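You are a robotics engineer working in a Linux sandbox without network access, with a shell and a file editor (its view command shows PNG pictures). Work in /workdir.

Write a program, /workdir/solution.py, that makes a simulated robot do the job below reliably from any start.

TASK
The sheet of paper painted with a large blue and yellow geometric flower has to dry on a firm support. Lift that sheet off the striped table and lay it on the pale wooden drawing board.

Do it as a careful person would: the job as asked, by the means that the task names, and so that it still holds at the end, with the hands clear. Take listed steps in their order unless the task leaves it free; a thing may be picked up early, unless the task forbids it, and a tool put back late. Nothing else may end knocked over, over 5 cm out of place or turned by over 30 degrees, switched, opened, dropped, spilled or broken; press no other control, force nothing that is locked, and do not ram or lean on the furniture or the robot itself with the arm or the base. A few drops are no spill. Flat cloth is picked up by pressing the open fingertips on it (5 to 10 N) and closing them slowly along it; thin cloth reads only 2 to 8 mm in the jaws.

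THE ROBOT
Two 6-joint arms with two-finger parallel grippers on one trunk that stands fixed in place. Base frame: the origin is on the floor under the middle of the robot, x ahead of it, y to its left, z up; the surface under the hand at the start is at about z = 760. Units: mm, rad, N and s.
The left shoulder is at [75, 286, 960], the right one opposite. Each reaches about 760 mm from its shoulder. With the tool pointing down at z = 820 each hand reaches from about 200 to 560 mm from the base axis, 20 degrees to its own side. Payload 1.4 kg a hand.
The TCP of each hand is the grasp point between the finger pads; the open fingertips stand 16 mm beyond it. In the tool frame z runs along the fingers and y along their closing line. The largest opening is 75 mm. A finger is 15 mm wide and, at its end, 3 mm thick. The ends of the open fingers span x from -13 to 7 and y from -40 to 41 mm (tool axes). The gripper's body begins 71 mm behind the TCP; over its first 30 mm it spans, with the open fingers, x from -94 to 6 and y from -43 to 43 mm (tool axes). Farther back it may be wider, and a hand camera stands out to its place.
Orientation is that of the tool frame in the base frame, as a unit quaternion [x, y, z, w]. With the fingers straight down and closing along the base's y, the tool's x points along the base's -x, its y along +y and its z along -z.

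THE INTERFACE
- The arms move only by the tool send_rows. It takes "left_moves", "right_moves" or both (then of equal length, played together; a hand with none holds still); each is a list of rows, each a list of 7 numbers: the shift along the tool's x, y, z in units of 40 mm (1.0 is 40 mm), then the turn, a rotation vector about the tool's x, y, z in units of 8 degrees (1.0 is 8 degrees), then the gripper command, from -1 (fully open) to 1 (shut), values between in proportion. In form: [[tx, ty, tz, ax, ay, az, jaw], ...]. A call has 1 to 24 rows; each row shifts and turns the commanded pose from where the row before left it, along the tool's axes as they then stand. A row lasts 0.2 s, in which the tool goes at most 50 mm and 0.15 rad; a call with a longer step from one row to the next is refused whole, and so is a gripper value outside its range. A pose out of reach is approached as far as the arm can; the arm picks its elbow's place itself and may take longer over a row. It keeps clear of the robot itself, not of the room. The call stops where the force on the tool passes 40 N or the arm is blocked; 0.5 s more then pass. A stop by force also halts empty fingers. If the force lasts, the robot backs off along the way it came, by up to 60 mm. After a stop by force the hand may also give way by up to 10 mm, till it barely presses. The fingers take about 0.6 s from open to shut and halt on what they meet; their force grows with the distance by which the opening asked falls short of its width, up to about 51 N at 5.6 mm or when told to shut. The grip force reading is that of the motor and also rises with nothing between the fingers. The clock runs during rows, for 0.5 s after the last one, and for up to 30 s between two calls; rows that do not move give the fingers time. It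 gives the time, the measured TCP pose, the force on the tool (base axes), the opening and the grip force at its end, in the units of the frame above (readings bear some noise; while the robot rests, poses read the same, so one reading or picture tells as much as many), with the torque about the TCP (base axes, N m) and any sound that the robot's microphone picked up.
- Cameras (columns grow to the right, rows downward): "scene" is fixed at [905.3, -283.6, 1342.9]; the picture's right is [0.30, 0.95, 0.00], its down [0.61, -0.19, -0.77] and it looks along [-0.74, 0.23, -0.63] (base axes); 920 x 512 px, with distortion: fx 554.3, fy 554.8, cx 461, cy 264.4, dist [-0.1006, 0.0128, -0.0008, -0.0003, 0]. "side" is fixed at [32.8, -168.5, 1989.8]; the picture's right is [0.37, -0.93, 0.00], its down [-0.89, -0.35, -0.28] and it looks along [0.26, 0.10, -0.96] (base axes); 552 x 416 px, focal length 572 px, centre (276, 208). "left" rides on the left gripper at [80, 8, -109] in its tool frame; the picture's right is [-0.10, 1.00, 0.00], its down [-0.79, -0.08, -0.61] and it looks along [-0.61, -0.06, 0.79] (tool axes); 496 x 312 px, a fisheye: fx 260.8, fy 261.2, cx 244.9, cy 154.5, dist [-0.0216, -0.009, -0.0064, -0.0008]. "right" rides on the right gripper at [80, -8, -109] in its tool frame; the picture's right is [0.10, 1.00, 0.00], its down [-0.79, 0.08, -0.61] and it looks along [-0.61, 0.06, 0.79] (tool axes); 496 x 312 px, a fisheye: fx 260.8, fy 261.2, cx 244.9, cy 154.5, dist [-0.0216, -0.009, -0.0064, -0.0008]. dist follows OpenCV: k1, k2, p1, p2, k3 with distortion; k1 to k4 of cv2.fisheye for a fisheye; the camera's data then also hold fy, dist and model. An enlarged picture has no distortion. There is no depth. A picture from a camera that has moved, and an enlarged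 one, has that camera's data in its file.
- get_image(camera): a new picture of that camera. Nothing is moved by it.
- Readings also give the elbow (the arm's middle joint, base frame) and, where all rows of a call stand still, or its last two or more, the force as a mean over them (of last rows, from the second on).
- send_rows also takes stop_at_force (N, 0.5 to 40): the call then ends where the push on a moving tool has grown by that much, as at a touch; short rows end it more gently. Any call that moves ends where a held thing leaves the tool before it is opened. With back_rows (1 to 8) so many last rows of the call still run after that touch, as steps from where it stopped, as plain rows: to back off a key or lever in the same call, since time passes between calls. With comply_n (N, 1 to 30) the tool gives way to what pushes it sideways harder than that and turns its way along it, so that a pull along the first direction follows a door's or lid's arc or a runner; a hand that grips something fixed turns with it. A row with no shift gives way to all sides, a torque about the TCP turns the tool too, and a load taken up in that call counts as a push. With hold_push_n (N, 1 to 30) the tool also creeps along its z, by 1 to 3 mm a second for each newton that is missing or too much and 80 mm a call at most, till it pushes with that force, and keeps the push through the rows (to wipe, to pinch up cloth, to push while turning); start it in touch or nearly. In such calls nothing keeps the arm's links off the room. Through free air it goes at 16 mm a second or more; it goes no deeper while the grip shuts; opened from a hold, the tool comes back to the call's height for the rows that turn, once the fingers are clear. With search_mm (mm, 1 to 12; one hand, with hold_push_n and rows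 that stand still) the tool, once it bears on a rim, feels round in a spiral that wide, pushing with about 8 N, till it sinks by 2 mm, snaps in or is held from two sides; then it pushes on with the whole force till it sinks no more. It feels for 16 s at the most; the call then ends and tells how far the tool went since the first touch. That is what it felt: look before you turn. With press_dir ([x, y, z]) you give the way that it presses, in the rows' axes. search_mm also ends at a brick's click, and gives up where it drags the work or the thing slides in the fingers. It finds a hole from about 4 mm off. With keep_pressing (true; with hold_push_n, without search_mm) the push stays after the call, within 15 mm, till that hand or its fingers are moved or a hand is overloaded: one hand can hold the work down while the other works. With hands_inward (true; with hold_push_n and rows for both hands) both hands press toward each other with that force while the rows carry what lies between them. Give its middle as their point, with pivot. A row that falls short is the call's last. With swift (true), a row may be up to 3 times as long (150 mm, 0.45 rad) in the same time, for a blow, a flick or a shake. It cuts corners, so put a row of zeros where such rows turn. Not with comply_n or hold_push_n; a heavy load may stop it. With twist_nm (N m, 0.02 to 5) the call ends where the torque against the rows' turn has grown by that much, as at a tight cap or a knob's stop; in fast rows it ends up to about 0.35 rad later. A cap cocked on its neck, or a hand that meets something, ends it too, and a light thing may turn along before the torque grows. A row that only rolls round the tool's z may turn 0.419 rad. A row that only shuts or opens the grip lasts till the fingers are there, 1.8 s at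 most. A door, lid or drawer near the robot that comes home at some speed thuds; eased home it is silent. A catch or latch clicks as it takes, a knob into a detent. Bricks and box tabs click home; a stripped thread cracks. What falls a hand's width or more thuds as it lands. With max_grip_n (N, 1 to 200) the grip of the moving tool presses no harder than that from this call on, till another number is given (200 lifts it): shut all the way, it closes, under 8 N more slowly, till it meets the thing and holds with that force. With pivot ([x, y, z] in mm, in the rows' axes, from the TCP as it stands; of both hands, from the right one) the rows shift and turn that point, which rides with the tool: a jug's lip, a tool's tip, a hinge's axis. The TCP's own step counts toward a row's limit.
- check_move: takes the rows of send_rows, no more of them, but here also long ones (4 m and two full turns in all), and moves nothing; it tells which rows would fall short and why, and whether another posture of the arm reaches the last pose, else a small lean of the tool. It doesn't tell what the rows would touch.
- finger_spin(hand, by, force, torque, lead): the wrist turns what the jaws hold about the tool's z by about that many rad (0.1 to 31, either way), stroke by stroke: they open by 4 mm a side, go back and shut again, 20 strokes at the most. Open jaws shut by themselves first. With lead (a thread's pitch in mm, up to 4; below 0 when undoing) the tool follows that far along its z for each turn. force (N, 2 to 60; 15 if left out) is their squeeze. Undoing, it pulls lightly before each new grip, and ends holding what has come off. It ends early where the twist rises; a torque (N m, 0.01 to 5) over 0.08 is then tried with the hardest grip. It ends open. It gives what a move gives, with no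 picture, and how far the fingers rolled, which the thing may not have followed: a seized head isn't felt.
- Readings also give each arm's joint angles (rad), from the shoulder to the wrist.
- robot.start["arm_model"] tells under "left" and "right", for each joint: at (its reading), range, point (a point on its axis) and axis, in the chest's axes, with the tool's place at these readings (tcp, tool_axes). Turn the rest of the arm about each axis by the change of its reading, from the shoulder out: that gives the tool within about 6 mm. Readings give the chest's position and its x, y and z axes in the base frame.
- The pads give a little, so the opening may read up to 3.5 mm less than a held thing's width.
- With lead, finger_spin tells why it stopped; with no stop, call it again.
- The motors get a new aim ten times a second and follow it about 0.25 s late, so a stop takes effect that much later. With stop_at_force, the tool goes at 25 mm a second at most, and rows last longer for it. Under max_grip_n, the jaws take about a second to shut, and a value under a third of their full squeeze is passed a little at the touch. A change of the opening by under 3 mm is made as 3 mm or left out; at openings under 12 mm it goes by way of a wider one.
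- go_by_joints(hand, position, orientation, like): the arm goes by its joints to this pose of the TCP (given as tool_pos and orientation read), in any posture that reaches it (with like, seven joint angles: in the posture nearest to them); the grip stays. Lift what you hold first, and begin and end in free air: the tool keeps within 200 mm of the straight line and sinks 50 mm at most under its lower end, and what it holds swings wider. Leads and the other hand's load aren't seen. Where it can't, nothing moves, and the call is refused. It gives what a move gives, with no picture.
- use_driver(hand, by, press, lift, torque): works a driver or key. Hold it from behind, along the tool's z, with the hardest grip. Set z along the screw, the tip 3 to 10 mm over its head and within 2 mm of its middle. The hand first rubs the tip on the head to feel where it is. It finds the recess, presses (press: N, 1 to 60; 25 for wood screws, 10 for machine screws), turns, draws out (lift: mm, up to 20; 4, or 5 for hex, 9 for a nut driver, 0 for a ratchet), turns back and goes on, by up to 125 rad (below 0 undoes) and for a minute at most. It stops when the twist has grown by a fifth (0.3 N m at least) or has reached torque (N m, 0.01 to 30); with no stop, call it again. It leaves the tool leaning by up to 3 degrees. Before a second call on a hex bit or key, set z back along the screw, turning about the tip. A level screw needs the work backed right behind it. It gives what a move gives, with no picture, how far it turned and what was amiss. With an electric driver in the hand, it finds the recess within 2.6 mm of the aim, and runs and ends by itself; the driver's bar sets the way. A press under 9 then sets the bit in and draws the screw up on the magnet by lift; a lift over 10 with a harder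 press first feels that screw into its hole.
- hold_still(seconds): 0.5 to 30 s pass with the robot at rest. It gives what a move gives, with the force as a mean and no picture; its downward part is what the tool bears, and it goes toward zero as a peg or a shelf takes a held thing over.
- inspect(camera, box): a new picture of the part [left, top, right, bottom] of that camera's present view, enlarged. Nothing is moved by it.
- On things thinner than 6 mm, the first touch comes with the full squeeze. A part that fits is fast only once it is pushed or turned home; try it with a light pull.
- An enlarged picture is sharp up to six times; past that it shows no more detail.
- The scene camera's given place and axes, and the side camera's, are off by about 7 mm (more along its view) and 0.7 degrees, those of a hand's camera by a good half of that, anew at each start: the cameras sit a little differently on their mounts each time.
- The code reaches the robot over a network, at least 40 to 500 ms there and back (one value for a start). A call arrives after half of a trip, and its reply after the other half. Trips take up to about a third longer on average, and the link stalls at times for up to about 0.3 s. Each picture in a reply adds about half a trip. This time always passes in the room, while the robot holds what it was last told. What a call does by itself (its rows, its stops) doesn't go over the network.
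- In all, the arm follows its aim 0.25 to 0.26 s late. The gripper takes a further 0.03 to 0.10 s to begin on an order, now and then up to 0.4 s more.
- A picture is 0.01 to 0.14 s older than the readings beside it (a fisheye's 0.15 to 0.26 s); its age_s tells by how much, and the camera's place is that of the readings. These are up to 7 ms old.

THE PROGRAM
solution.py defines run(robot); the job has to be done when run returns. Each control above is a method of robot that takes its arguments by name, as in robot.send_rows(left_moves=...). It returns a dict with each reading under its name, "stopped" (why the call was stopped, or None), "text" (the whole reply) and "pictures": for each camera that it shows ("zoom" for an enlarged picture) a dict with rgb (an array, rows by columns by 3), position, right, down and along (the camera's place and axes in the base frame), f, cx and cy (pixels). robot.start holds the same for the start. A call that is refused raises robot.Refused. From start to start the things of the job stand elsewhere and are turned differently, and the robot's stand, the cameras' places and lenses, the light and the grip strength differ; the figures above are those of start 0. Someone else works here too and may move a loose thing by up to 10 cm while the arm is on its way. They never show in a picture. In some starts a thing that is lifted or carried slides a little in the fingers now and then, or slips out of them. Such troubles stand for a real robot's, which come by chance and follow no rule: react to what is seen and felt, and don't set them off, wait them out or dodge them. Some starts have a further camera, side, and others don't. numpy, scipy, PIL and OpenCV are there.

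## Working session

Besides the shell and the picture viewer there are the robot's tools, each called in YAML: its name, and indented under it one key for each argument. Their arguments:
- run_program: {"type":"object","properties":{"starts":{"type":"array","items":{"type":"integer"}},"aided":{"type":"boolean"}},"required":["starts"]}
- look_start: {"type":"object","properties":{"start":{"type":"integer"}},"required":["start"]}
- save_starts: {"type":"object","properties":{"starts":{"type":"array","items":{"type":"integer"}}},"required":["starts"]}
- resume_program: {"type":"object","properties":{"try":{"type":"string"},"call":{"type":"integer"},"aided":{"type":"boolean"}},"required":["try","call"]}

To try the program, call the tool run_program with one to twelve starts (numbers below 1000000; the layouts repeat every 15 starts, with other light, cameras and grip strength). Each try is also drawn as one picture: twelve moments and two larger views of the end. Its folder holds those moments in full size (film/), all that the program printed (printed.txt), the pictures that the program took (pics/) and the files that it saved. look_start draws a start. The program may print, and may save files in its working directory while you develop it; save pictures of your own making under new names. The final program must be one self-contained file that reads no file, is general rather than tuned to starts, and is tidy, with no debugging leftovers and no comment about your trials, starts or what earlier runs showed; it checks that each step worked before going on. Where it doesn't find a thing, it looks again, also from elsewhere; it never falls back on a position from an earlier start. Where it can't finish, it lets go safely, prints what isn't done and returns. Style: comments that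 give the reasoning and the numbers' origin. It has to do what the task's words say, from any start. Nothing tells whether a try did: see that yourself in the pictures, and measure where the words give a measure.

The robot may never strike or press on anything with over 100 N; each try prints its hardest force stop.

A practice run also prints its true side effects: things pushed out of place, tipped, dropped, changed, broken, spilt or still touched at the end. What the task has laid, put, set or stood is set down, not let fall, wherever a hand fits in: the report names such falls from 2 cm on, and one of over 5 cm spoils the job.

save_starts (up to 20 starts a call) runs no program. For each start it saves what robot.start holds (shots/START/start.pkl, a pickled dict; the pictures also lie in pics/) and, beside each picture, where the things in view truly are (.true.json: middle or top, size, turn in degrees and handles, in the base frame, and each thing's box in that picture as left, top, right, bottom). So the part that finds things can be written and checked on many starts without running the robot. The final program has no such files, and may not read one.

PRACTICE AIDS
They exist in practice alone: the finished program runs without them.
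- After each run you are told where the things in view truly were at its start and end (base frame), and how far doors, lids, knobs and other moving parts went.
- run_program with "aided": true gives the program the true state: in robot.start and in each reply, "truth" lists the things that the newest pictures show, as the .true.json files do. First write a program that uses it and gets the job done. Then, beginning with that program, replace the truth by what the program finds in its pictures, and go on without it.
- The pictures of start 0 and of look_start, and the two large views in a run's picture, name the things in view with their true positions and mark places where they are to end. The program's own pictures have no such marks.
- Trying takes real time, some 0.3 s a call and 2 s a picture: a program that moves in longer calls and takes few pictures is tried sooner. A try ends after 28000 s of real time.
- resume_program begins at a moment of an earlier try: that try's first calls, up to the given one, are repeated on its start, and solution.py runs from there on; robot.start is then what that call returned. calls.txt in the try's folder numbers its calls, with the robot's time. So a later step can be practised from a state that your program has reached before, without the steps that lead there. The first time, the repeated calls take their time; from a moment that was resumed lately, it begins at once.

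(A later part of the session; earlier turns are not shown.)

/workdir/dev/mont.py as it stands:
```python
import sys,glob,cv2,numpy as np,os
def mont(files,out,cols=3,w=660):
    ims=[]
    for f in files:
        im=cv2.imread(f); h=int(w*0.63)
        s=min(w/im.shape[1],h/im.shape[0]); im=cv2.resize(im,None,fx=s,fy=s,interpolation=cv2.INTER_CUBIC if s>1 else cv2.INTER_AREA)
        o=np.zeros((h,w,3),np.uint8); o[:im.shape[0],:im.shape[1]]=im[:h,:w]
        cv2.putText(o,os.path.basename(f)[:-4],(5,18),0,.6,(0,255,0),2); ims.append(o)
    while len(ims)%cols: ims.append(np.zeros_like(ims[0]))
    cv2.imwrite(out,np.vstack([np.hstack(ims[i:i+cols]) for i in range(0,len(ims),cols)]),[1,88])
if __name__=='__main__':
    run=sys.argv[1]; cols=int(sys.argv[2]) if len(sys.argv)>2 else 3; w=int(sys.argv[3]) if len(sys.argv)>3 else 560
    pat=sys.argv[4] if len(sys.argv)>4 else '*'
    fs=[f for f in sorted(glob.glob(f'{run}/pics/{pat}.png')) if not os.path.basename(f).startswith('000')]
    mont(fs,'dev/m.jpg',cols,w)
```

run_program:
  starts: [7,0,5]
  aided: true

```text
start 7: the program ran to its end; ended at 63 s after 42 calls; force stops 0; side effects: none; picture: runs/018_start7/film.png
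truly, at the start (base frame, mm): flower painting middle [543.0, -70.0, 761.0], its own corners [[464.0, 12.0, 762.0], [475.0, -156.0, 763.0], [620.0, -150.0, 762.0], [614.0, 15.0, 762.0]], 0% lying open; drawing board middle [306.0, 122.0, 763.0], turned 88.0 degrees; paper towel middle [470.0, -245.0, 760.0], its own corners [[417.0, -164.0, 761.0], [390.0, -301.0, 760.0], [523.0, -327.0, 760.0], [549.0, -189.0, 761.0]], 0% lying open; mixing flap middle [490.0, -315.0, 772.0], turned to 180.0 degrees (shut 0.0, open 180.0); bronze pan middle [561.0, -225.0, 767.0], turned -90.0 degrees; copper pan middle [561.0, -241.0, 767.0], turned -90.0 degrees; deep gold pan middle [561.0, -257.0, 767.0], turned -90.0 degrees; olive pan middle [583.0, -225.0, 767.0], turned -90.0 degrees; pearl pink pan middle [561.0, -273.0, 767.0], turned -90.0 degrees; sap green pan middle [583.0, -241.0, 767.0], turned -90.0 degrees; pale gold pan middle [561.0, -289.0, 767.0], turned -90.0 degrees; forest green pan middle [583.0, -257.0, 767.0], turned -90.0 degrees; indigo pan middle [583.0, -273.0, 767.0], turned -90.0 degrees; bright gold pan middle [561.0, -305.0, 767.0], turned -90.0 degrees; black pan middle [612.0, -225.0, 767.0], turned -90.0 degrees; viridian pan middle [583.0, -289.0, 767.0], turned -90.0 degrees
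truly, at the end (base frame, mm): flower painting middle [530.0, -92.0, 761.0], its own corners [[448.0, -13.0, 762.0], [466.0, -181.0, 763.0], [611.0, -169.0, 762.0], [598.0, -4.0, 762.0]], 0% lying open; drawing board middle [306.0, 122.0, 763.0], turned 88.0 degrees; paper towel middle [470.0, -245.0, 760.0], its own corners [[417.0, -164.0, 761.0], [390.0, -301.0, 760.0], [523.0, -327.0, 760.0], [549.0, -189.0, 761.0]], 0% lying open; mixing flap middle [490.0, -315.0, 772.0], turned to 180.0 degrees (shut 0.0, open 180.0); bronze pan middle [561.0, -225.0, 767.0], turned -90.0 degrees; copper pan middle [561.0, -241.0, 767.0], turned -90.0 degrees; rinsing jar middle [695.0, -89.0, 820.0], turned -86.0 degrees; deep gold pan middle [561.0, -257.0, 767.0], turned -90.0 degrees; pearl pink pan middle [561.0, -273.0, 767.0], turned -90.0 degrees; olive pan middle [583.0, -225.0, 767.0], turned -90.0 degrees; sap green pan middle [583.0, -241.0, 767.0], turned -90.0 degrees; pale gold pan middle [561.0, -289.0, 767.0], turned -90.0 degrees; forest green pan middle [583.0, -257.0, 767.0], turned -90.0 degrees; fine brush middle [650.0, -172.0, 763.0], turned -170.0 degrees; bright gold pan middle [561.0, -305.0, 767.0], turned -90.0 degrees; indigo pan middle [583.0, -273.0, 767.0], turned -90.0 degrees
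truly, parts that move: mixing flap turns from 0 (shut) to 180 (open) degrees: 180 at the start, 180 to 180 on the way, 180 at the end
66  763] [ 618 -161  762] [614   4 762] top 763 open 0.0
corner [ 1.9 -0.2] height 0.2
[24] 32.3  L [546.6 -64.5 783.4] F[ 5.3 -1.   4.1] w 15.7/0 
[25] 0.0 inspect right TRUE [542 -81 761] [464   2 762] [ 473 -167  763] [ 618 -162  762] [614   3 762] top 763 open 0.0
corner [ 0.9 -0.4] height 0.2
[26] 34.1  L [546.6 -65.4 783.4] F[2.1 1.5 3.2] w 15.7/0 
[27] 36.6  R [ 473.  -155.2  799. ] F[ 3.  -1.7  4.4] w 50.2/0 L [544.9 -66.5 783.6] F[ 4.9 -1.2  2.4] w 15.7/0 
[28] 0.0 inspect right TRUE [540 -83 761] [462   0 762] [ 471 -169  765] [ 616 -164  762] [612   1 762] top 765 open 0.0
corner [ 0.5 -2. ] height 4.8
[29] 39.7  R [ 462.  -161.8  802.7] F[-6.4 -5.5 13.9] w 49.9/0 L [543.3 -68.2 783.5] F[-0.3  1.3  3.3] w 15.7/0 
[30] 0.0 inspect right TRUE [538 -85 761] [460  -2 762] [ 470 -171  766] [ 614 -166  762] [610   0 762] top 766 open 0.0
corner [ 0.4 -3.6] height 6.1
[31] 41.8  L [540.4 -72.5 783.7] F[ 5.  -0.1  2.7] w 15.7/0 
[32] 0.0 inspect right TRUE [535 -89 761] [457  -7 762] [ 467 -175  770] [ 611 -170  761] [607  -5 762] top 770 open 0.0
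corner None height 0.0
[33] 43.9  L [534.9 -77.6 783.6] F[ 5.2 -1.2  1.4] w 15.7/0 
[34] 46.2  R [ 466.8 -153.3  812.4] F[-1.8 -1.1 -3.1] w 13.8/0 
[35] 48.7  R [ 467.  -153.5  812.6] F[-0.1 -0.9  0.9] w 1.6/56 
[36] 50.4  L [536.  -72.4 804.4] F[-1.5  1.  -2.5] w 16.0/0 
Starting over: the left hand cannot reach [ 330.  400. 1030.]
[37] 53.7  R [ 464.4 -153.4  815.3] F[ 1.8 -0.4 -0.4] w 1.6/56 
[38] 55.5  R [ 468.8 -154.7  817.6] F[-3.9 -0.3  1.4] w 29.8/0 
[39] 58.1  R [ 435.2 -188.   815.1] F[ 4.4  2.7 -4.3] w 29.8/0 
[40] 59.5  R [ 426.6 -198.6  892.2] F[-1.7  0.2 -5.3] w 29.8/0 
[41] 61.6  L [536.4 -72.4 827.4] F[-1.6  0.4 -2.5] w 16.0/0 
[42] 62.9  L [537.1 -72.4 896.4] F[-1.3  0.6 -3. ] w 16.0/0 
Traceback (most recent call last):
  File "solution.py", line 810, in run
    try: _run(rec)
         ~~~~^^^^^
  File "solution.py", line 766, in run
    left_undone = Job(robot).do()
  File "solution.py", line 761, in do
    self.rig.move(self.lookout(self.taker), self.lookout(self.helper))
                                            ~~~~~~~~~~~~^^^^^^^^^^^^^
  File "solution.py", line 531, in lookout
    return arm.goal(np.array(tip, float), arm.posture(heading, 0))
           ~~~~~~~~^^^^^^^^^^^^^^^^^^^^^^^^^^^^^^^^^^^^^^^^^^^^^^^
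  File "solution.py", line 417, in goal
    raise Trouble(f"the {self.side} hand cannot reach {np.round(tip)}")
<run_path>.Trouble: the left hand cannot reach [ 330.  400. 1030.]

start 0: the program ran to its end; ended at 62 s after 43 calls; force stops 0; side effects: none; picture: runs/018_start0/film.png
truly, at the start (base frame, mm): flower painting middle [593.0, -120.0, 761.0], its own corners [[514.0, -38.0, 762.0], [525.0, -207.0, 763.0], [670.0, -200.0, 762.0], [664.0, -35.0, 762.0]], 0% lying open; drawing board middle [267.0, -72.0, 763.0], turned 88.0 degrees; paper towel middle [520.0, -295.0, 760.0], its own corners [[467.0, -214.0, 761.0], [440.0, -351.0, 760.0], [573.0, -377.0, 760.0], [599.0, -239.0, 761.0]], 0% lying open; mixing flap middle [540.0, -365.0, 772.0], turned to 180.0 degrees (shut 0.0, open 180.0); bronze pan middle [611.0, -275.0, 767.0], turned -90.0 degrees; copper pan middle [611.0, -291.0, 767.0], turned -90.0 degrees; deep gold pan middle [611.0, -307.0, 767.0], turned -90.0 degrees; pearl pink pan middle [611.0, -323.0, 767.0], turned -90.0 degrees; pale gold pan middle [611.0, -339.0, 767.0], turned -90.0 degrees; olive pan middle [633.0, -275.0, 767.0], turned -90.0 degrees; sap green pan middle [633.0, -291.0, 767.0], turned -90.0 degrees; bright gold pan middle [611.0, -355.0, 767.0], turned -90.0 degrees; forest green pan middle [633.0, -307.0, 767.0], turned -90.0 degrees; silver pan middle [610.0, -371.0, 767.0], turned -90.0 degrees; indigo pan middle [633.0, -323.0, 767.0], turned -90.0 degrees; viridian pan middle [633.0, -339.0, 767.0], turned -90.0 degrees
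truly, at the end (base frame, mm): flower painting middle [578.0, -137.0, 761.0], its own corners [[481.0, -77.0, 762.0], [533.0, -238.0, 763.0], [672.0, -196.0, 762.0], [625.0, -37.0, 762.0]], 0% lying open; drawing board middle [267.0, -72.0, 763.0], turned 88.0 degrees; paper towel middle [520.0, -295.0, 760.0], its own corners [[467.0, -214.0, 761.0], [440.0, -351.0, 760.0], [573.0, -377.0, 760.0], [599.0, -239.0, 761.0]], 0% lying open; mixing flap middle [540.0, -365.0, 772.0], turned to 180.0 degrees (shut 0.0, open 180.0); bronze pan middle [611.0, -275.0, 767.0], turned -90.0 degrees; copper pan middle [611.0, -291.0, 767.0], turned -90.0 degrees; deep gold pan middle [611.0, -307.0, 767.0], turned -90.0 degrees; rinsing jar middle [745.0, -139.0, 820.0], turned -86.0 degrees; pearl pink pan middle [611.0, -323.0, 767.0], turned -90.0 degrees; olive pan middle [633.0, -275.0, 767.0], turned -90.0 degrees; sap green pan middle [633.0, -291.0, 767.0], turned -90.0 degrees; pale gold pan middle [611.0, -339.0, 767.0], turned -90.0 degrees; forest green pan middle [633.0, -307.0, 767.0], turned -90.0 degrees; bright gold pan middle [611.0, -355.0, 767.0], turned -90.0 degrees; indigo pan middle [633.0, -323.0, 767.0], turned -90.0 degrees; viridian pan middle [633.0, -339.0, 767.0], turned -90.0 degrees
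truly, parts that move: mixing flap turns from 0 (shut) to 180 (open) degrees: 180 at the start, 180 to 180 on the way, 180 at the end
-218  763] [ 668 -207  762] [658 -42 762] top 763 open 0.0
corner [ 1.4 -2.3] height 0.2
[25] 31.9  L [594.2 -89.  767. ] F[ 3.8 -0.6  1.6] w 15.9/0 
[26] 0.0 inspect right TRUE [ 587 -128  761] [505 -50 762] [ 524 -218  763] [ 668 -205  762] [655 -40 762] top 763 open 0.0
corner [ 1.8 -2.1] height 0.2
[27] 33.8  L [594.1 -89.5 767.4] F[ 5.9 -0.5  2.6] w 15.9/0 
[28] 36.4  R [ 528.5 -207.   797.1] F[ 4.7 -1.8  4.1] w 49.1/0 L [589.3 -93.9 767.3] F[ 6.5 -1.3  1.4] w 15.9/0 
[29] 0.0 inspect right TRUE [ 583 -133  761] [499 -57 762] [ 522 -224  770] [ 666 -207  762] [648 -43 762] top 770 open 0.0
corner None height 4.0
[30] 39.5  R [ 518.1 -211.3  800.3] F[-4.7 -2.5 11.8] w 49.1/0 L [588.7 -94.3 767. ] F[-2.5  1.7  4.5] w 15.9/0 
[31] 0.0 inspect right TRUE [ 582 -133  761] [498 -57 762] [ 520 -224  769] [ 664 -208  761] [647 -44 762] top 769 open 0.0
corner None height 4.7
[32] 41.6  L [585.8 -98.6 767.4] F[ 9.  -3.6  1.3] w 15.9/0 
[33] 0.0 inspect right TRUE [ 580 -138  762] [495 -62 762] [ 520 -229  772] [ 663 -211  761] [644 -47 762] top 772 open 0.0
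corner None height 0.1
[34] 43.7  L [ 580.1 -101.2  767.1] F[2.4 0.4 2.9] w 15.9/0 
[35] 46.0  R [ 525.2 -204.3  809.5] F[ 1.  -0.5 -2.4] w 13.9/0 
[36] 47.7  R [ 525.3 -204.2  809.5] F[1.6 0.  0. ] w 1.6/51 
[37] 49.4  L [584.7 -95.1 786.6] F[ 7.6 -4.8 -4.5] w 16.2/0 
Starting over: the left hand cannot reach [ 330.  400. 1030.]
[38] 52.8  R [ 522.1 -205.1  811.3] F[ 0.7 -0.1 -1. ] w 1.6/51 
[39] 54.7  R [ 526.2 -203.5  815.3] F[-2.7 -1.1  0.8] w 30.4/0 
[40] 57.1  R [ 488.1 -234.   811.7] F[ 3.5  0.2 -2.8] w 30.4/0 
[41] 58.5  R [ 479.3 -243.1  890.4] F[-0.7  1.6 -3.3] w 30.4/0 
[42] 60.5  L [584.4 -94.  808.3] F[ 3.4 -2.7 -2.1] w 16.2/0 
[43] 62.0  L [583.9 -93.3 875.2] F[-6.7  3.4 -1.8] w 16.2/0 
Traceback (most recent call last):
  File "solution.py", line 810, in run
    try: _run(rec)
         ~~~~^^^^^
  File "solution.py", line 766, in run
    left_undone = Job(robot).do()
  File "solution.py", line 761, in do
    self.rig.move(self.lookout(self.taker), self.lookout(self.helper))
                                            ~~~~~~~~~~~~^^^^^^^^^^^^^
  File "solution.py", line 531, in lookout
    return arm.goal(np.array(tip, float), arm.posture(heading, 0))
           ~~~~~~~~^^^^^^^^^^^^^^^^^^^^^^^^^^^^^^^^^^^^^^^^^^^^^^^
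  File "solution.py", line 417, in goal
    raise Trouble(f"the {self.side} hand cannot reach {np.round(tip)}")
<run_path>.Trouble: the left hand cannot reach [ 330.  400. 1030.]

start 5: the program ran to its end; ended at 31 s after 31 calls; force stops 0; side effects: none; picture: runs/018_start5/film.png
truly, at the start (base frame, mm): flower painting middle [593.0, -70.0, 761.0], its own corners [[514.0, 12.0, 762.0], [525.0, -157.0, 763.0], [670.0, -150.0, 762.0], [664.0, 15.0, 762.0]], 0% lying open; drawing board middle [419.0, 163.0, 763.0], turned 1.0 degrees; paper towel middle [520.0, -245.0, 760.0], its own corners [[467.0, -164.0, 761.0], [440.0, -301.0, 760.0], [573.0, -327.0, 760.0], [599.0, -189.0, 761.0]], 0% lying open; mixing flap middle [540.0, -315.0, 772.0], turned to 180.0 degrees (shut 0.0, open 180.0); bronze pan middle [611.0, -225.0, 767.0], turned -90.0 degrees; copper pan middle [611.0, -241.0, 767.0], turned -90.0 degrees; deep gold pan middle [611.0, -257.0, 767.0], turned -90.0 degrees; pearl pink pan middle [611.0, -273.0, 767.0], turned -90.0 degrees; olive pan middle [633.0, -225.0, 767.0], turned -90.0 degrees; pale gold pan middle [611.0, -289.0, 767.0], turned -90.0 degrees; sap green pan middle [633.0, -241.0, 767.0], turned -90.0 degrees; forest green pan middle [633.0, -257.0, 767.0], turned -90.0 degrees; bright gold pan middle [611.0, -305.0, 767.0], turned -90.0 degrees; indigo pan middle [633.0, -273.0, 767.0], turned -90.0 degrees; silver pan middle [610.0, -321.0, 767.0], turned -90.0 degrees; viridian pan middle [633.0, -289.0, 767.0], turned -90.0 degrees
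truly, at the end (base frame, mm): flower painting middle [585.0, -83.0, 761.0], its own corners [[501.0, -6.0, 762.0], [523.0, -174.0, 763.0], [667.0, -158.0, 762.0], [651.0, 7.0, 762.0]], 0% lying open; drawing board middle [419.0, 163.0, 763.0], turned 1.0 degrees; paper towel middle [516.0, -250.0, 760.0], its own corners [[455.0, -174.0, 761.0], [443.0, -313.0, 760.0], [577.0, -325.0, 760.0], [589.0, -186.0, 761.0]], 0% lying open; rinsing jar middle [745.0, -89.0, 820.0], turned -86.0 degrees; bronze pan middle [611.0, -225.0, 767.0], turned -90.0 degrees; fine brush middle [700.0, -172.0, 763.0], turned -170.0 degrees; mixing flap middle [540.0, -315.0, 772.0], turned to 180.0 degrees (shut 0.0, open 180.0); copper pan middle [611.0, -241.0, 767.0], turned -90.0 degrees; deep gold pan middle [611.0, -257.0, 767.0], turned -90.0 degrees; olive pan middle [633.0, -225.0, 767.0], turned -90.0 degrees; pearl pink pan middle [611.0, -273.0, 767.0], turned -90.0 degrees; sap green pan middle [633.0, -241.0, 767.0], turned -90.0 degrees; black pan middle [662.0, -225.0, 767.0], turned -90.0 degrees; pale gold pan middle [611.0, -289.0, 767.0], turned -90.0 degrees; forest green pan middle [633.0, -257.0, 767.0], turned -90.0 degrees; white pan middle [683.0, -225.0, 767.0], turned -90.0 degrees
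truly, parts that move: mixing flap turns from 0 (shut) to 180 (open) degrees: 180 at the start, 180 to 180 on the way, 180 at the end
9   8 762] top 763 open 0.0
corner [4.6 1.4] height 0.0
[15] 15.7  L [608.5 -66.1 787.8] F[-7.5  5.1  6. ] w 15.8/0 
[16] 0.0 inspect right TRUE [595 -78 761] [517   4 762] [ 526 -165  763] [ 671 -159  762] [667   6 762] top 763 open 0.0
corner [2.1 1.6] height -0.1
[17] 17.0  L [608.9 -66.7 788. ] F[0.4 2.1 4.5] w 15.8/0 
[18] 0.0 inspect right TRUE [595 -79 761] [517   3 762] [ 527 -165  763] [ 672 -160  762] [667   5 762] top 763 open 0.0
corner [1.6 0.8] height -0.1
[19] 18.3  L [609.1 -67.7 788.4] F[3.6 1.8 4.5] w 15.8/0 
[20] 0.0 inspect right TRUE [596 -80 761] [518   3 762] [ 527 -165  763] [ 672 -161  762] [668   4 762] top 763 open 0.0
corner [1.6 0.7] height -0.1
[21] 19.4  L [608.7 -67.8 788.3] F[-1.   3.6  5.3] w 15.8/0 
[22] 21.5  R [ 532.1 -154.4  787.5] F[ 1.7 -0.1  2. ] w 50.0/0 L [606.9 -70.4 788.7] F[ 6.1 -0.4  3.9] w 15.8/0 
[23] 0.0 inspect right TRUE [594 -83 761] [515   0 762] [ 527 -169  766] [ 671 -163  762] [665   2 762] top 766 open 0.0
corner [ 1.6 -4.3] height 0.1
[24] 23.8  R [ 521.7 -161.6  789.5] F[1.7 1.2 2.4] w 50.0/0 L [605.7 -71.9 788.8] F[2.  1.1 3. ] w 15.8/0 
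[25] 0.0 inspect right TRUE [593 -84 761] [514  -2 762] [ 525 -171  763] [ 670 -165  762] [664   1 762] top 763 open 0.0
corner [ 1.1 -2.3] height -0.2
[26] 25.1  L [603.9 -74.5 789.5] F[ 6.6 -1.3  3.1] w 15.8/0 
[27] 0.0 inspect right TRUE [591 -87 761] [512  -4 762] [ 523 -173  762] [ 668 -167  762] [662  -2 762] top 762 open 0.0
corner [-2.1 -1.4] height 0.0
Starting over: the corner does not ride up the pad
[28] 26.9  L [603.1 -71.  810.4] F[-0.4  0.2 -3.1] w 16.2/0 
[29] 27.9  L [602.5 -70.1 878.2] F[-7.7  3.5 -1.6] w 16.2/0 
[30] 29.7  R [ 485.9 -183.   813. ] F[ 2.8  1.4 -3.1] w 50.0/0 
[31] 30.6  R [ 487.1 -183.5  885.3] F[ 2.2  1.4 -3.3] w 50.0/0 
Traceback (most recent call last):
  File "solution.py", line 810, in run
    try: _run(rec)
         ~~~~^^^^^
  File "solution.py", line 766, in run
    left_undone = Job(robot).do()
  File "solution.py", line 761, in do
    self.rig.move(self.lookout(self.taker), self.lookout(self.helper))
                                            ~~~~~~~~~~~~^^^^^^^^^^^^^
  File "solution.py", line 531, in lookout
    return arm.goal(np.array(tip, float), arm.posture(heading, 0))
           ~~~~~~~~^^^^^^^^^^^^^^^^^^^^^^^^^^^^^^^^^^^^^^^^^^^^^^^
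  File "solution.py", line 417, in goal
    raise Trouble(f"the {self.side} hand cannot reach {np.round(tip)}")
<run_path>.Trouble: the left hand cannot reach [ 330.  400. 1030.]
```

```bash
cd /workdir; head -36 runs/018_start5/printed.txt | cut -c1-170; echo; sed -n 12,40p runs/018_start0/printed.txt | cut -c1-150;  python3 dev/mont.py runs/018_start5 5 390 '0[123]*zoom'
```

```text
board {'scene': (array([412.7, 152.2]), 1, 0.99), 'right': (array([416.6, 168.9]), 2, 0.79), 'left': (array([428. , 154.3]), 2, 0.93), 'side': (array([426.4, 168.3]), 1, 
sheet {'scene': (array([588. , -85.2]), 2, 0.96), 'right': (array([590.6, -55.2]), 2, 0.93), 'side': (array([601.5, -56.3]), 2, 0.87)}
stock [591.6 -72.4 761. ] [417.3 161.8 766. ] -186.05817809468215
[1] 4.2  R [ 531.2 -150.4  833.6] F[-10.3  -0.8   0.1] w 50.0/0 L [529.4  25.4 903.3] F[ 3.5 -0.3  1.1] w 16.2/0 
[2] 0.0 inspect right TRUE [593 -70 761] [514  12 762] [ 525 -157  763] [ 670 -150  762] [664  15 762] top 763 open 0.0
finger [2.8 3.  1. ]
[3] 0.0 get_image scene TRUE [593 -70 761] [514  12 762] [ 525 -157  763] [ 670 -150  762] [664  15 762] top 763 open 0.0
[4] 0.0 get_image right TRUE [593 -70 761] [514  12 762] [ 525 -157  763] [ 670 -150  762] [664  15 762] top 763 open 0.0
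[5] 0.0 get_image left TRUE [593 -70 761] [514  12 762] [ 525 -157  763] [ 670 -150  762] [664  15 762] top 763 open 0.0
[6] 0.0 get_image side TRUE [593 -70 761] [514  12 762] [ 525 -157  763] [ 670 -150  762] [664  15 762] top 763 open 0.0
sheet {'scene': (array([589.1, -86.1]), 2, 0.94), 'right': (array([592. , -61.7]), 2, 0.92), 'left': (array([599.1, -72.8]), 4, 0.67), 'side': (array([594.3, -63. ]), 2, 
[7] 7.2  L [612.6 -58.5 805. ] F[-13.2   6.9   3.6] w 16.2/0 
[8] 9.2  L [612.3 -59.7 786.7] F[-6.3  3.2  8.2] w 15.8/0 
[9] 10.4  L [610.8 -63.3 788.6] F[1.2 1.6 3.2] w 15.8/0 
[10] 11.8  R [ 529.3 -142.9  795.2] F[0.9 0.4 1.7] w 50.0/0 
[11] 0.0 inspect right TRUE [597 -76 761] [519   6 762] [ 529 -162  763] [ 674 -157  762] [669   8 762] top 763 open 0.0
corner [ 8.  -9.6] height 16.9
[12] 13.0  R [ 537.3 -150.8  790.7] F[-6.5  0.   0.1] w 50.0/0 
[13] 14.4  R [ 537.7 -148.3  782.7] F[ 2.8 -1.1  6. ] w 50.0/0 
[14] 0.0 inspect right TRUE [597 -76 761] [519   6 762] [ 529 -163  763] [ 673 -157  762] [669   8 762] top 763 open 0.0
corner [4.6 1.4] height 0.0
[15] 15.7  L [608.5 -66.1 787.8] F[-7.5  5.1  6. ] w 15.8/0 
[16] 0.0 inspect right TRUE [595 -78 761] [517   4 762] [ 526 -165  763] [ 671 -159  762] [667   6 762] top 763 open 0.0
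corner [2.1 1.6] height -0.1
[17] 17.0  L [608.9 -66.7 788. ] F[0.4 2.1 4.5] w 15.8/0 
[18] 0.0 inspect right TRUE [595 -79 761] [517   3 762] [ 527 -165  763] [ 672 -160  762] [667   5 762] top 763 open 0.0
corner [1.6 0.8] height -0.1
[19] 18.3  L [609.1 -67.7 788.4] F[3.6 1.8 4.5] w 15.8/0 
[20] 0.0 inspect right TRUE [596 -80 761] [518   3 762] [ 527 -165  763] [ 672 -161  762] [668   4 762] top 763 open 0.0
corner [1.6 0.7] height -0.1
[21] 19.4  L [608.7 -67.8 788.3] F[-1.   3.6  5.3] w 15.8/0 
[22] 21.5  R [ 532.1 -154.4  787.5] F[ 1.7 -0.1  2. ] w 50.0/0 L [606.9 -70.4 788.7] F[ 6.1 -0.4  3.9] w 15.8/0 
[23] 0.0 inspect right TRUE [594 -83 761] [515   0 762] [ 527 -169  766] [ 671 -163  762] [665   2 762] top 766 open 0.0
corner [ 1.6 -4.3] height 0.1
[24] 23.8  R [ 521.7 -161.6  789.5] F[1.7 1.2 2.4] w 50.0/0 L [605.7 -71.9 788.8] F[2.  1.1 3. ] w 15.8/0 
[25] 0.0 inspect right TRUE [593 -84 761] [514  -2 762] [ 525 -171  763] [ 670 -165  762] [664   1 762] top 763 open 0.0

[7] 10.2  L [613.8 -87.5 807.6] F[-8.6  4.9  1.9] w 16.2/0 
[8] 12.6  L [608.1 -82.7 767.5] F[-0.6 -0.2  2.8] w 16.0/0 
[9] 14.0  L [605.4 -84.7 767.1] F[0.  2.5 4.1] w 15.9/0 
[10] 15.7  R [ 528.4 -196.5  801.3] F[ 7.4  0.6 -2.3] w 49.4/0 
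[11] 0.0 inspect right TRUE [ 595 -123  761] [519 -39 762] [ 524 -208  763] [ 669 -206  762] [669 -41 762] top 763 open 0.0
corner [ 11.5 -10.3] height 15.7
[12] 17.8  R [ 535.9 -203.3  796.1] F[-6.8  0.7  1.3] w 49.4/0 
[13] 19.5  R [ 536.8 -201.1  788.3] F[-4.4 -0.2  6.3] w 49.4/0 
[14] 0.0 inspect right TRUE [ 595 -124  761] [519 -39 762] [ 524 -208  763] [ 669 -206  762] [669 -41 762] top 763 open 0.0
corner [8.5 3.1] height 0.0
[15] 21.6  L [602.2 -90.3 767. ] F[-4.2  3.3  5. ] w 15.9/0 
[16] 0.0 inspect right TRUE [ 593 -129  761] [515 -46 762] [ 524 -215  763] [ 669 -210  762] [665 -45 762] top 763 open 0.0
corner [ 3.5 -1.2] height 0.2
[17] 23.6  L [602.  -89.7 767.7] F[ 9.6 -4.6  0.7] w 15.9/0 
[18] 0.0 inspect right TRUE [ 593 -129  761] [515 -46 762] [ 524 -215  763] [ 669 -209  762] [665 -44 762] top 763 open 0.0
corner [ 3.5 -1.1] height 0.2
[19] 25.7  L [599.6 -89.9 767. ] F[ 6.1 -2.2  1.3] w 15.9/0 
[20] 0.0 inspect right TRUE [ 591 -129  761] [512 -48 762] [ 524 -216  763] [ 669 -209  762] [662 -44 762] top 763 open 0.0
corner [ 2.5 -1.8] height 0.2
[21] 27.8  L [598.2 -90.  766.9] F[ 5.9 -2.   2.5] w 15.9/0 
[22] 0.0 inspect right TRUE [ 590 -129  761] [510 -49 762] [ 524 -217  763] [ 668 -208  762] [660 -43 762] top 763 open 0.0
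corner [ 1.8 -2.2] height 0.2
[23] 29.8  L [596.6 -90.2 767.2] F[ 6.7 -1.7  1.5] w 15.9/0 
[24] 0.0 inspect right TRUE [ 589 -129  761] [508 -49 762] [ 524 -218  763] [ 668 -207  762] [658 -42 762] top 763 open 0.0
corner [ 1.4 -2.3] height 0.2
[25] 31.9  L [594.2 -89.  767. ] F[ 3.8 -0.6  1.6] w 15.9/0 
[26] 0.0 inspect right TRUE [ 587 -128  761] [505 -50 762] [ 524 -218  763] [ 668 -205  762] [655 -40 762] top 763 open 0.0
corner [ 1.8 -2.1] height 0.2
[27] 33.8  L [594.1 -89.5 767.4] F[ 5.9 -0.5  2.6] w 15.9/0 
```

View /workdir/dev/m.jpg

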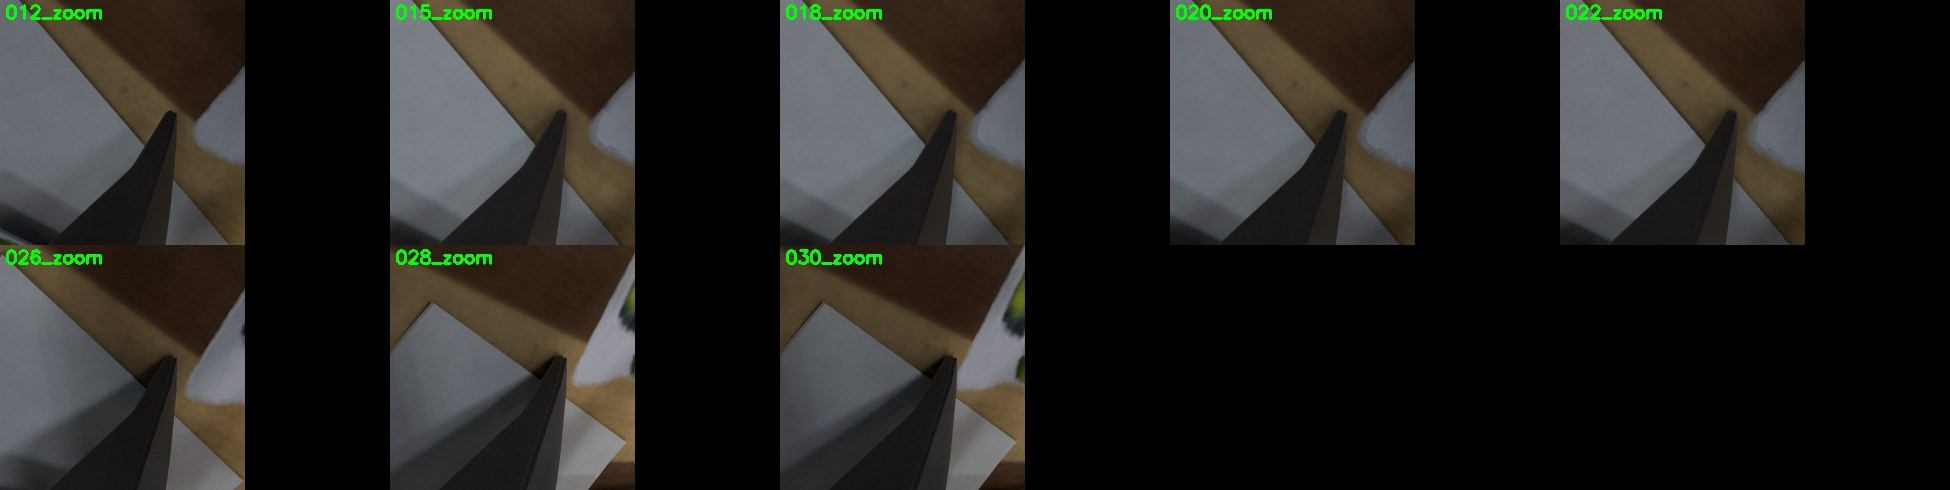

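```bash
cd /workdir; ls; ls dev src runs; cat src/a_head.py; cat src/c_arms.py
```

```text
__pycache__
dev
pics
runs
shots
solution.py
src
start0
dev:
build.sh
cam.py
e1.py
e10.py
e11.py
e2.py
e3.py
e4.py
e5.py
e6.py
e7.py
e8.py
e9.py
fitk.py
fitk2.py
harness.py
k1.py
k2.py
k3.py
k4.py
lib0.py
lib1.py
lib2.py
m.jpg
mkres.py
mont.py
ov0.jpg
ov1.jpg
ov2.jpg
ov3.jpg
r2.py
reg.py
replay.py
res.py
summ.py
t1.py
t2.py
t3.py
v1.py

runs:
002_start7
003_start7
004_start7
005_start7
006_start7
007_start7
008_start7
009_start7
010_start7
011_start7
012_start7
013_start7
014_start7
015_start7
016_start7
017_start7
018_start0
018_start5
018_start7

src:
a_head.py
b_vision.py
c_arms.py
d_job.py
import cv2
import numpy as np
from scipy.optimize import least_squares
from scipy.spatial.transform import Rotation

# Lengths are in mm and forces in N; angles are in degrees unless marked rad.
TABLE_Z = 760.0                      # the surface under the hands, as given
BOARD_Z = TABLE_Z + 6.0              # the drawing board is 6 mm plywood
SHEET_SIZE = (148.0, 166.0)          # both sizes measured in rectified pictures
BOARD_SIZE = (360.0, 270.0)
WORK_AREA = (130.0, 820.0, -400.0, 500.0)   # x, x, y, y: the table within reach
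UP = np.array([0.0, 0.0, 1.0])


class Trouble(Exception):
    """A step did not work; the text says which."""


def rot(vector):
    return Rotation.from_rotvec(np.asarray(vector, float)).as_matrix()


def rotvec(matrix):
    return Rotation.from_matrix(matrix).as_rotvec()


def level(heading):
    """The horizontal unit vector with this heading."""
    return np.array([np.cos(np.radians(heading)), np.sin(np.radians(heading)), 0.0])


def heading_of(vector):
    return np.degrees(np.arctan2(vector[1], vector[0]))


def flat(vector):
    return np.array([vector[0], vector[1], 0.0])


def wrap(angle, period=360.0):
    return (angle + period / 2) % period - period / 2




# ---------------------------------------------------------------- moving

# The joints are springs with friction. Both sets of figures were measured by
# comparing commanded and read joint angles, in free air and pressing on the table.
JOINT_STIFFNESS = np.array([80, 80, 80, 10, 10, 10]) * 1000.0     # N mm per rad
JOINT_FRICTION = np.array([6, 12, 10, 10, 8, 6]) / 1000.0         # rad of lag
ROW_TIME, ROW_SHIFT, ROW_TURN = 0.2, 40.0, 0.13                   # s; within 50 mm and 0.15 rad


class Arm:
    """One arm, used with its hand on its side, so that one finger lies under the other."""

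    def __init__(self, rig, side, roll):
        self.rig, self.side, self.roll = rig, side, roll
        model = rig.state["arm_model"][side]
        chest = np.array(rig.state["chest position"])
        to_base = np.array(rig.state["chest axes"])
        limits = np.array(model["range"])
        self.free = limits[:, 1] > limits[:, 0]
        self.limits = limits[self.free]
        self.first_angles = np.array(model["at"])[self.free]
        self.pivots = chest + np.array(model["point"])[self.free] @ to_base
        self.hinges = np.array(model["axis"])[self.free] @ to_base
        self.first_position = chest + model["tcp"] @ to_base
        self.first_axes = Rotation.from_matrix((model["tool_axes"] @ to_base).T).as_matrix()
        self.aim = self.reading()        # rows count from the commanded pose, so it is kept track of
        self.opening = 75.0
        self.shift, self.tilt = np.zeros(3), np.eye(3)    # what pictures have shown the readings to be off by
        picture = rig.state["pictures"][side]
        position, axes = self.aim
        self.camera_at = (picture["position"] - position) @ axes      # both in tool axes
        self.camera_axes = camera_axes(picture) @ axes

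    def reading(self):
        state = self.rig.state
        return (np.array(state[self.side + "_tool_pos"], float),
                Rotation.from_quat(state[self.side + "_orientation"]).as_matrix())

    def pose(self):
        position, axes = self.reading()
        return position + self.shift, self.tilt @ axes

    def camera(self):
        position, axes = self.pose()
        return position + axes @ self.camera_at, self.camera_axes @ axes.T

    def correct(self, view, error):
        """Takes over the shift and turn that an outline fit found for this hand's camera."""
        turn = rot(error[3:])
        self.shift = view.origin + error[:3] + turn @ (self.pose()[0] - view.origin) - self.reading()[0]
        self.tilt = turn @ self.tilt

    def lever(self, opening):
        """The lower finger's lowest edge, in tool axes: the finger is 3 mm thick and ends at z = 16."""
        return np.array([1.5, -np.sign(self.roll) * (opening / 2 + 3), 16.0])

    def tip(self):
        position, axes = self.pose()
        return position + axes @ self.lever(self.opening)

    def posture(self, heading, lean, skew=0.0):
        """Fingers leaning from the vertical to point along heading, then skewed in the plane of the pads."""
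        turns = Rotation.from_euler("ZYZ", [heading, 180 - lean, self.roll], degrees=True)
        return turns.as_matrix() @ rot([0, -np.radians(skew), 0])

    def forward(self, angles):
        """The tool's position, axes and Jacobian at these joint angles."""
        turn, shift, pivots, hinges = np.eye(3), np.zeros(3), [], []
        for pivot, hinge, change in zip(self.pivots, self.hinges, angles - self.first_angles):
            pivots.append(turn @ pivot + shift)
            hinges.append(turn @ hinge)
            turn = turn @ rot(hinge * change)
            shift = pivots[-1] - turn @ pivot
        position = turn @ self.first_position + shift
        return position, turn @ self.first_axes, np.hstack([np.cross(hinges, position - pivots), hinges]).T

    def inverse(self, position, axes):
        """Joint angles for a pose, near the present ones; None where it is out of reach."""
        angles = np.array(self.rig.state[self.side + "_joint angles"])[self.free]
        weight = np.array([1, 1, 1, 200, 200, 200.0])    # a radian counts as the hand's length
        for _ in range(80):
            at, turned, jacobian = self.forward(angles)
            miss = weight * np.concatenate([position - at, rotvec(axes @ turned.T)])
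            if np.linalg.norm(miss) < 0.02:
                return angles
            jacobian = weight[:, None] * jacobian
            step = np.linalg.solve(jacobian.T @ jacobian + 25 * np.eye(6), jacobian.T @ miss)
            angles = np.clip(angles + step / max(1, np.abs(step).max() / 0.3), *self.limits.T)
        return None

    def angles_for(self, tip, axes, opening):
        return self.inverse(tip - axes @ self.lever(opening) - self.shift, self.tilt.T @ axes)

    def reaches(self, *places):
        """Whether the fingertip gets to all these (tip, axes) with 0.15 rad to spare in each joint."""
        for tip, axes in places:
            angles = self.angles_for(tip, axes, self.opening)
            if angles is None or np.abs(angles[:, None] - self.limits).min() < 0.15:
                return False
        return True

    def goal(self, tip, axes, opening=None, push=np.zeros(3)):
        """The command that brings the lower fingertip to rest at tip, bearing there with the force push.

        Each joint is sent past its angle by its friction and by what the load will bend it.
        """
        opening = self.opening if opening is None else opening
        now, then = self.inverse(*self.reading()), self.angles_for(tip, axes, opening)
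        if now is None or then is None:
            raise Trouble(f"the {self.side} hand cannot reach {np.round(tip)}")
        torque = self.forward(then)[2].T @ np.concatenate([push, np.cross(axes @ self.lever(opening), push)])
        sent = then + JOINT_FRICTION * np.clip((then - now) / 0.004, -1, 1) + torque / JOINT_STIFFNESS
        return (self, *self.forward(sent)[:2], opening)

    def width(self):
        return self.rig.state[self.side + "_grip_width"]

    def grip(self, opening):
        """The command that moves the fingers alone."""
        return (self, *self.aim, opening)

    def rows(self, position, axes, opening, count):
        turn = rotvec(self.aim[1].T @ axes) / count
        rows = []
        for i in range(count):
            shift = (position - self.aim[0]) @ self.aim[1] @ rot(turn * i) / count
            jaws = self.opening + (opening - self.opening) * (i + 1) / count
            rows.append([float(x) for x in (*shift / 40, *turn / np.radians(8), 1 - 2 * jaws / 75)])
        return rows


class Rig:
    """The robot: its two arms, its cameras and its latest readings."""

    def __init__(self, robot):
        self.robot, self.state = robot, robot.start
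        # Rolled this way, each hand has its camera on the side that faces the robot's middle.
        self.arms = {"right": Arm(self, "right", 90), "left": Arm(self, "left", -90)}
        self.first_views = {camera: View(picture, self.arms.get(camera))
                            for camera, picture in robot.start["pictures"].items()}

    def look(self, camera, box=None):
        if box is None:
            picture = self.robot.get_image(camera=camera)["pictures"][camera]
        else:
            picture = self.robot.inspect(camera=camera, box=box)["pictures"]["zoom"]
        return View(picture, self.arms.get(camera), self.first_views[camera].tint)

    def move(self, *goals, seconds=ROW_TIME):
        """Takes the hands straight to their goals, together, in no less than this time."""
        count = round(seconds / ROW_TIME)
        for arm, position, axes, _ in goals:
            count = max(count, np.linalg.norm(position - arm.aim[0]) / ROW_SHIFT,
                        np.linalg.norm(rotvec(arm.aim[1].T @ axes)) / ROW_TURN)
        count = int(np.ceil(count))
        rows = {goal[0].side + "_moves": goal[0].rows(*goal[1:], count) for goal in goals}
        for arm, position, axes, opening in goals:
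            arm.aim, arm.opening = (position, axes), opening
        for first in range(0, count, 24):
            self.state = self.robot.send_rows(**{name: part[first:first + 24] for name, part in rows.items()})
            if self.state["stopped"]:
                for arm in self.arms.values():           # a stop makes the measured pose the commanded one
                    arm.aim = arm.reading()
                raise Trouble(self.state["stopped"])
```

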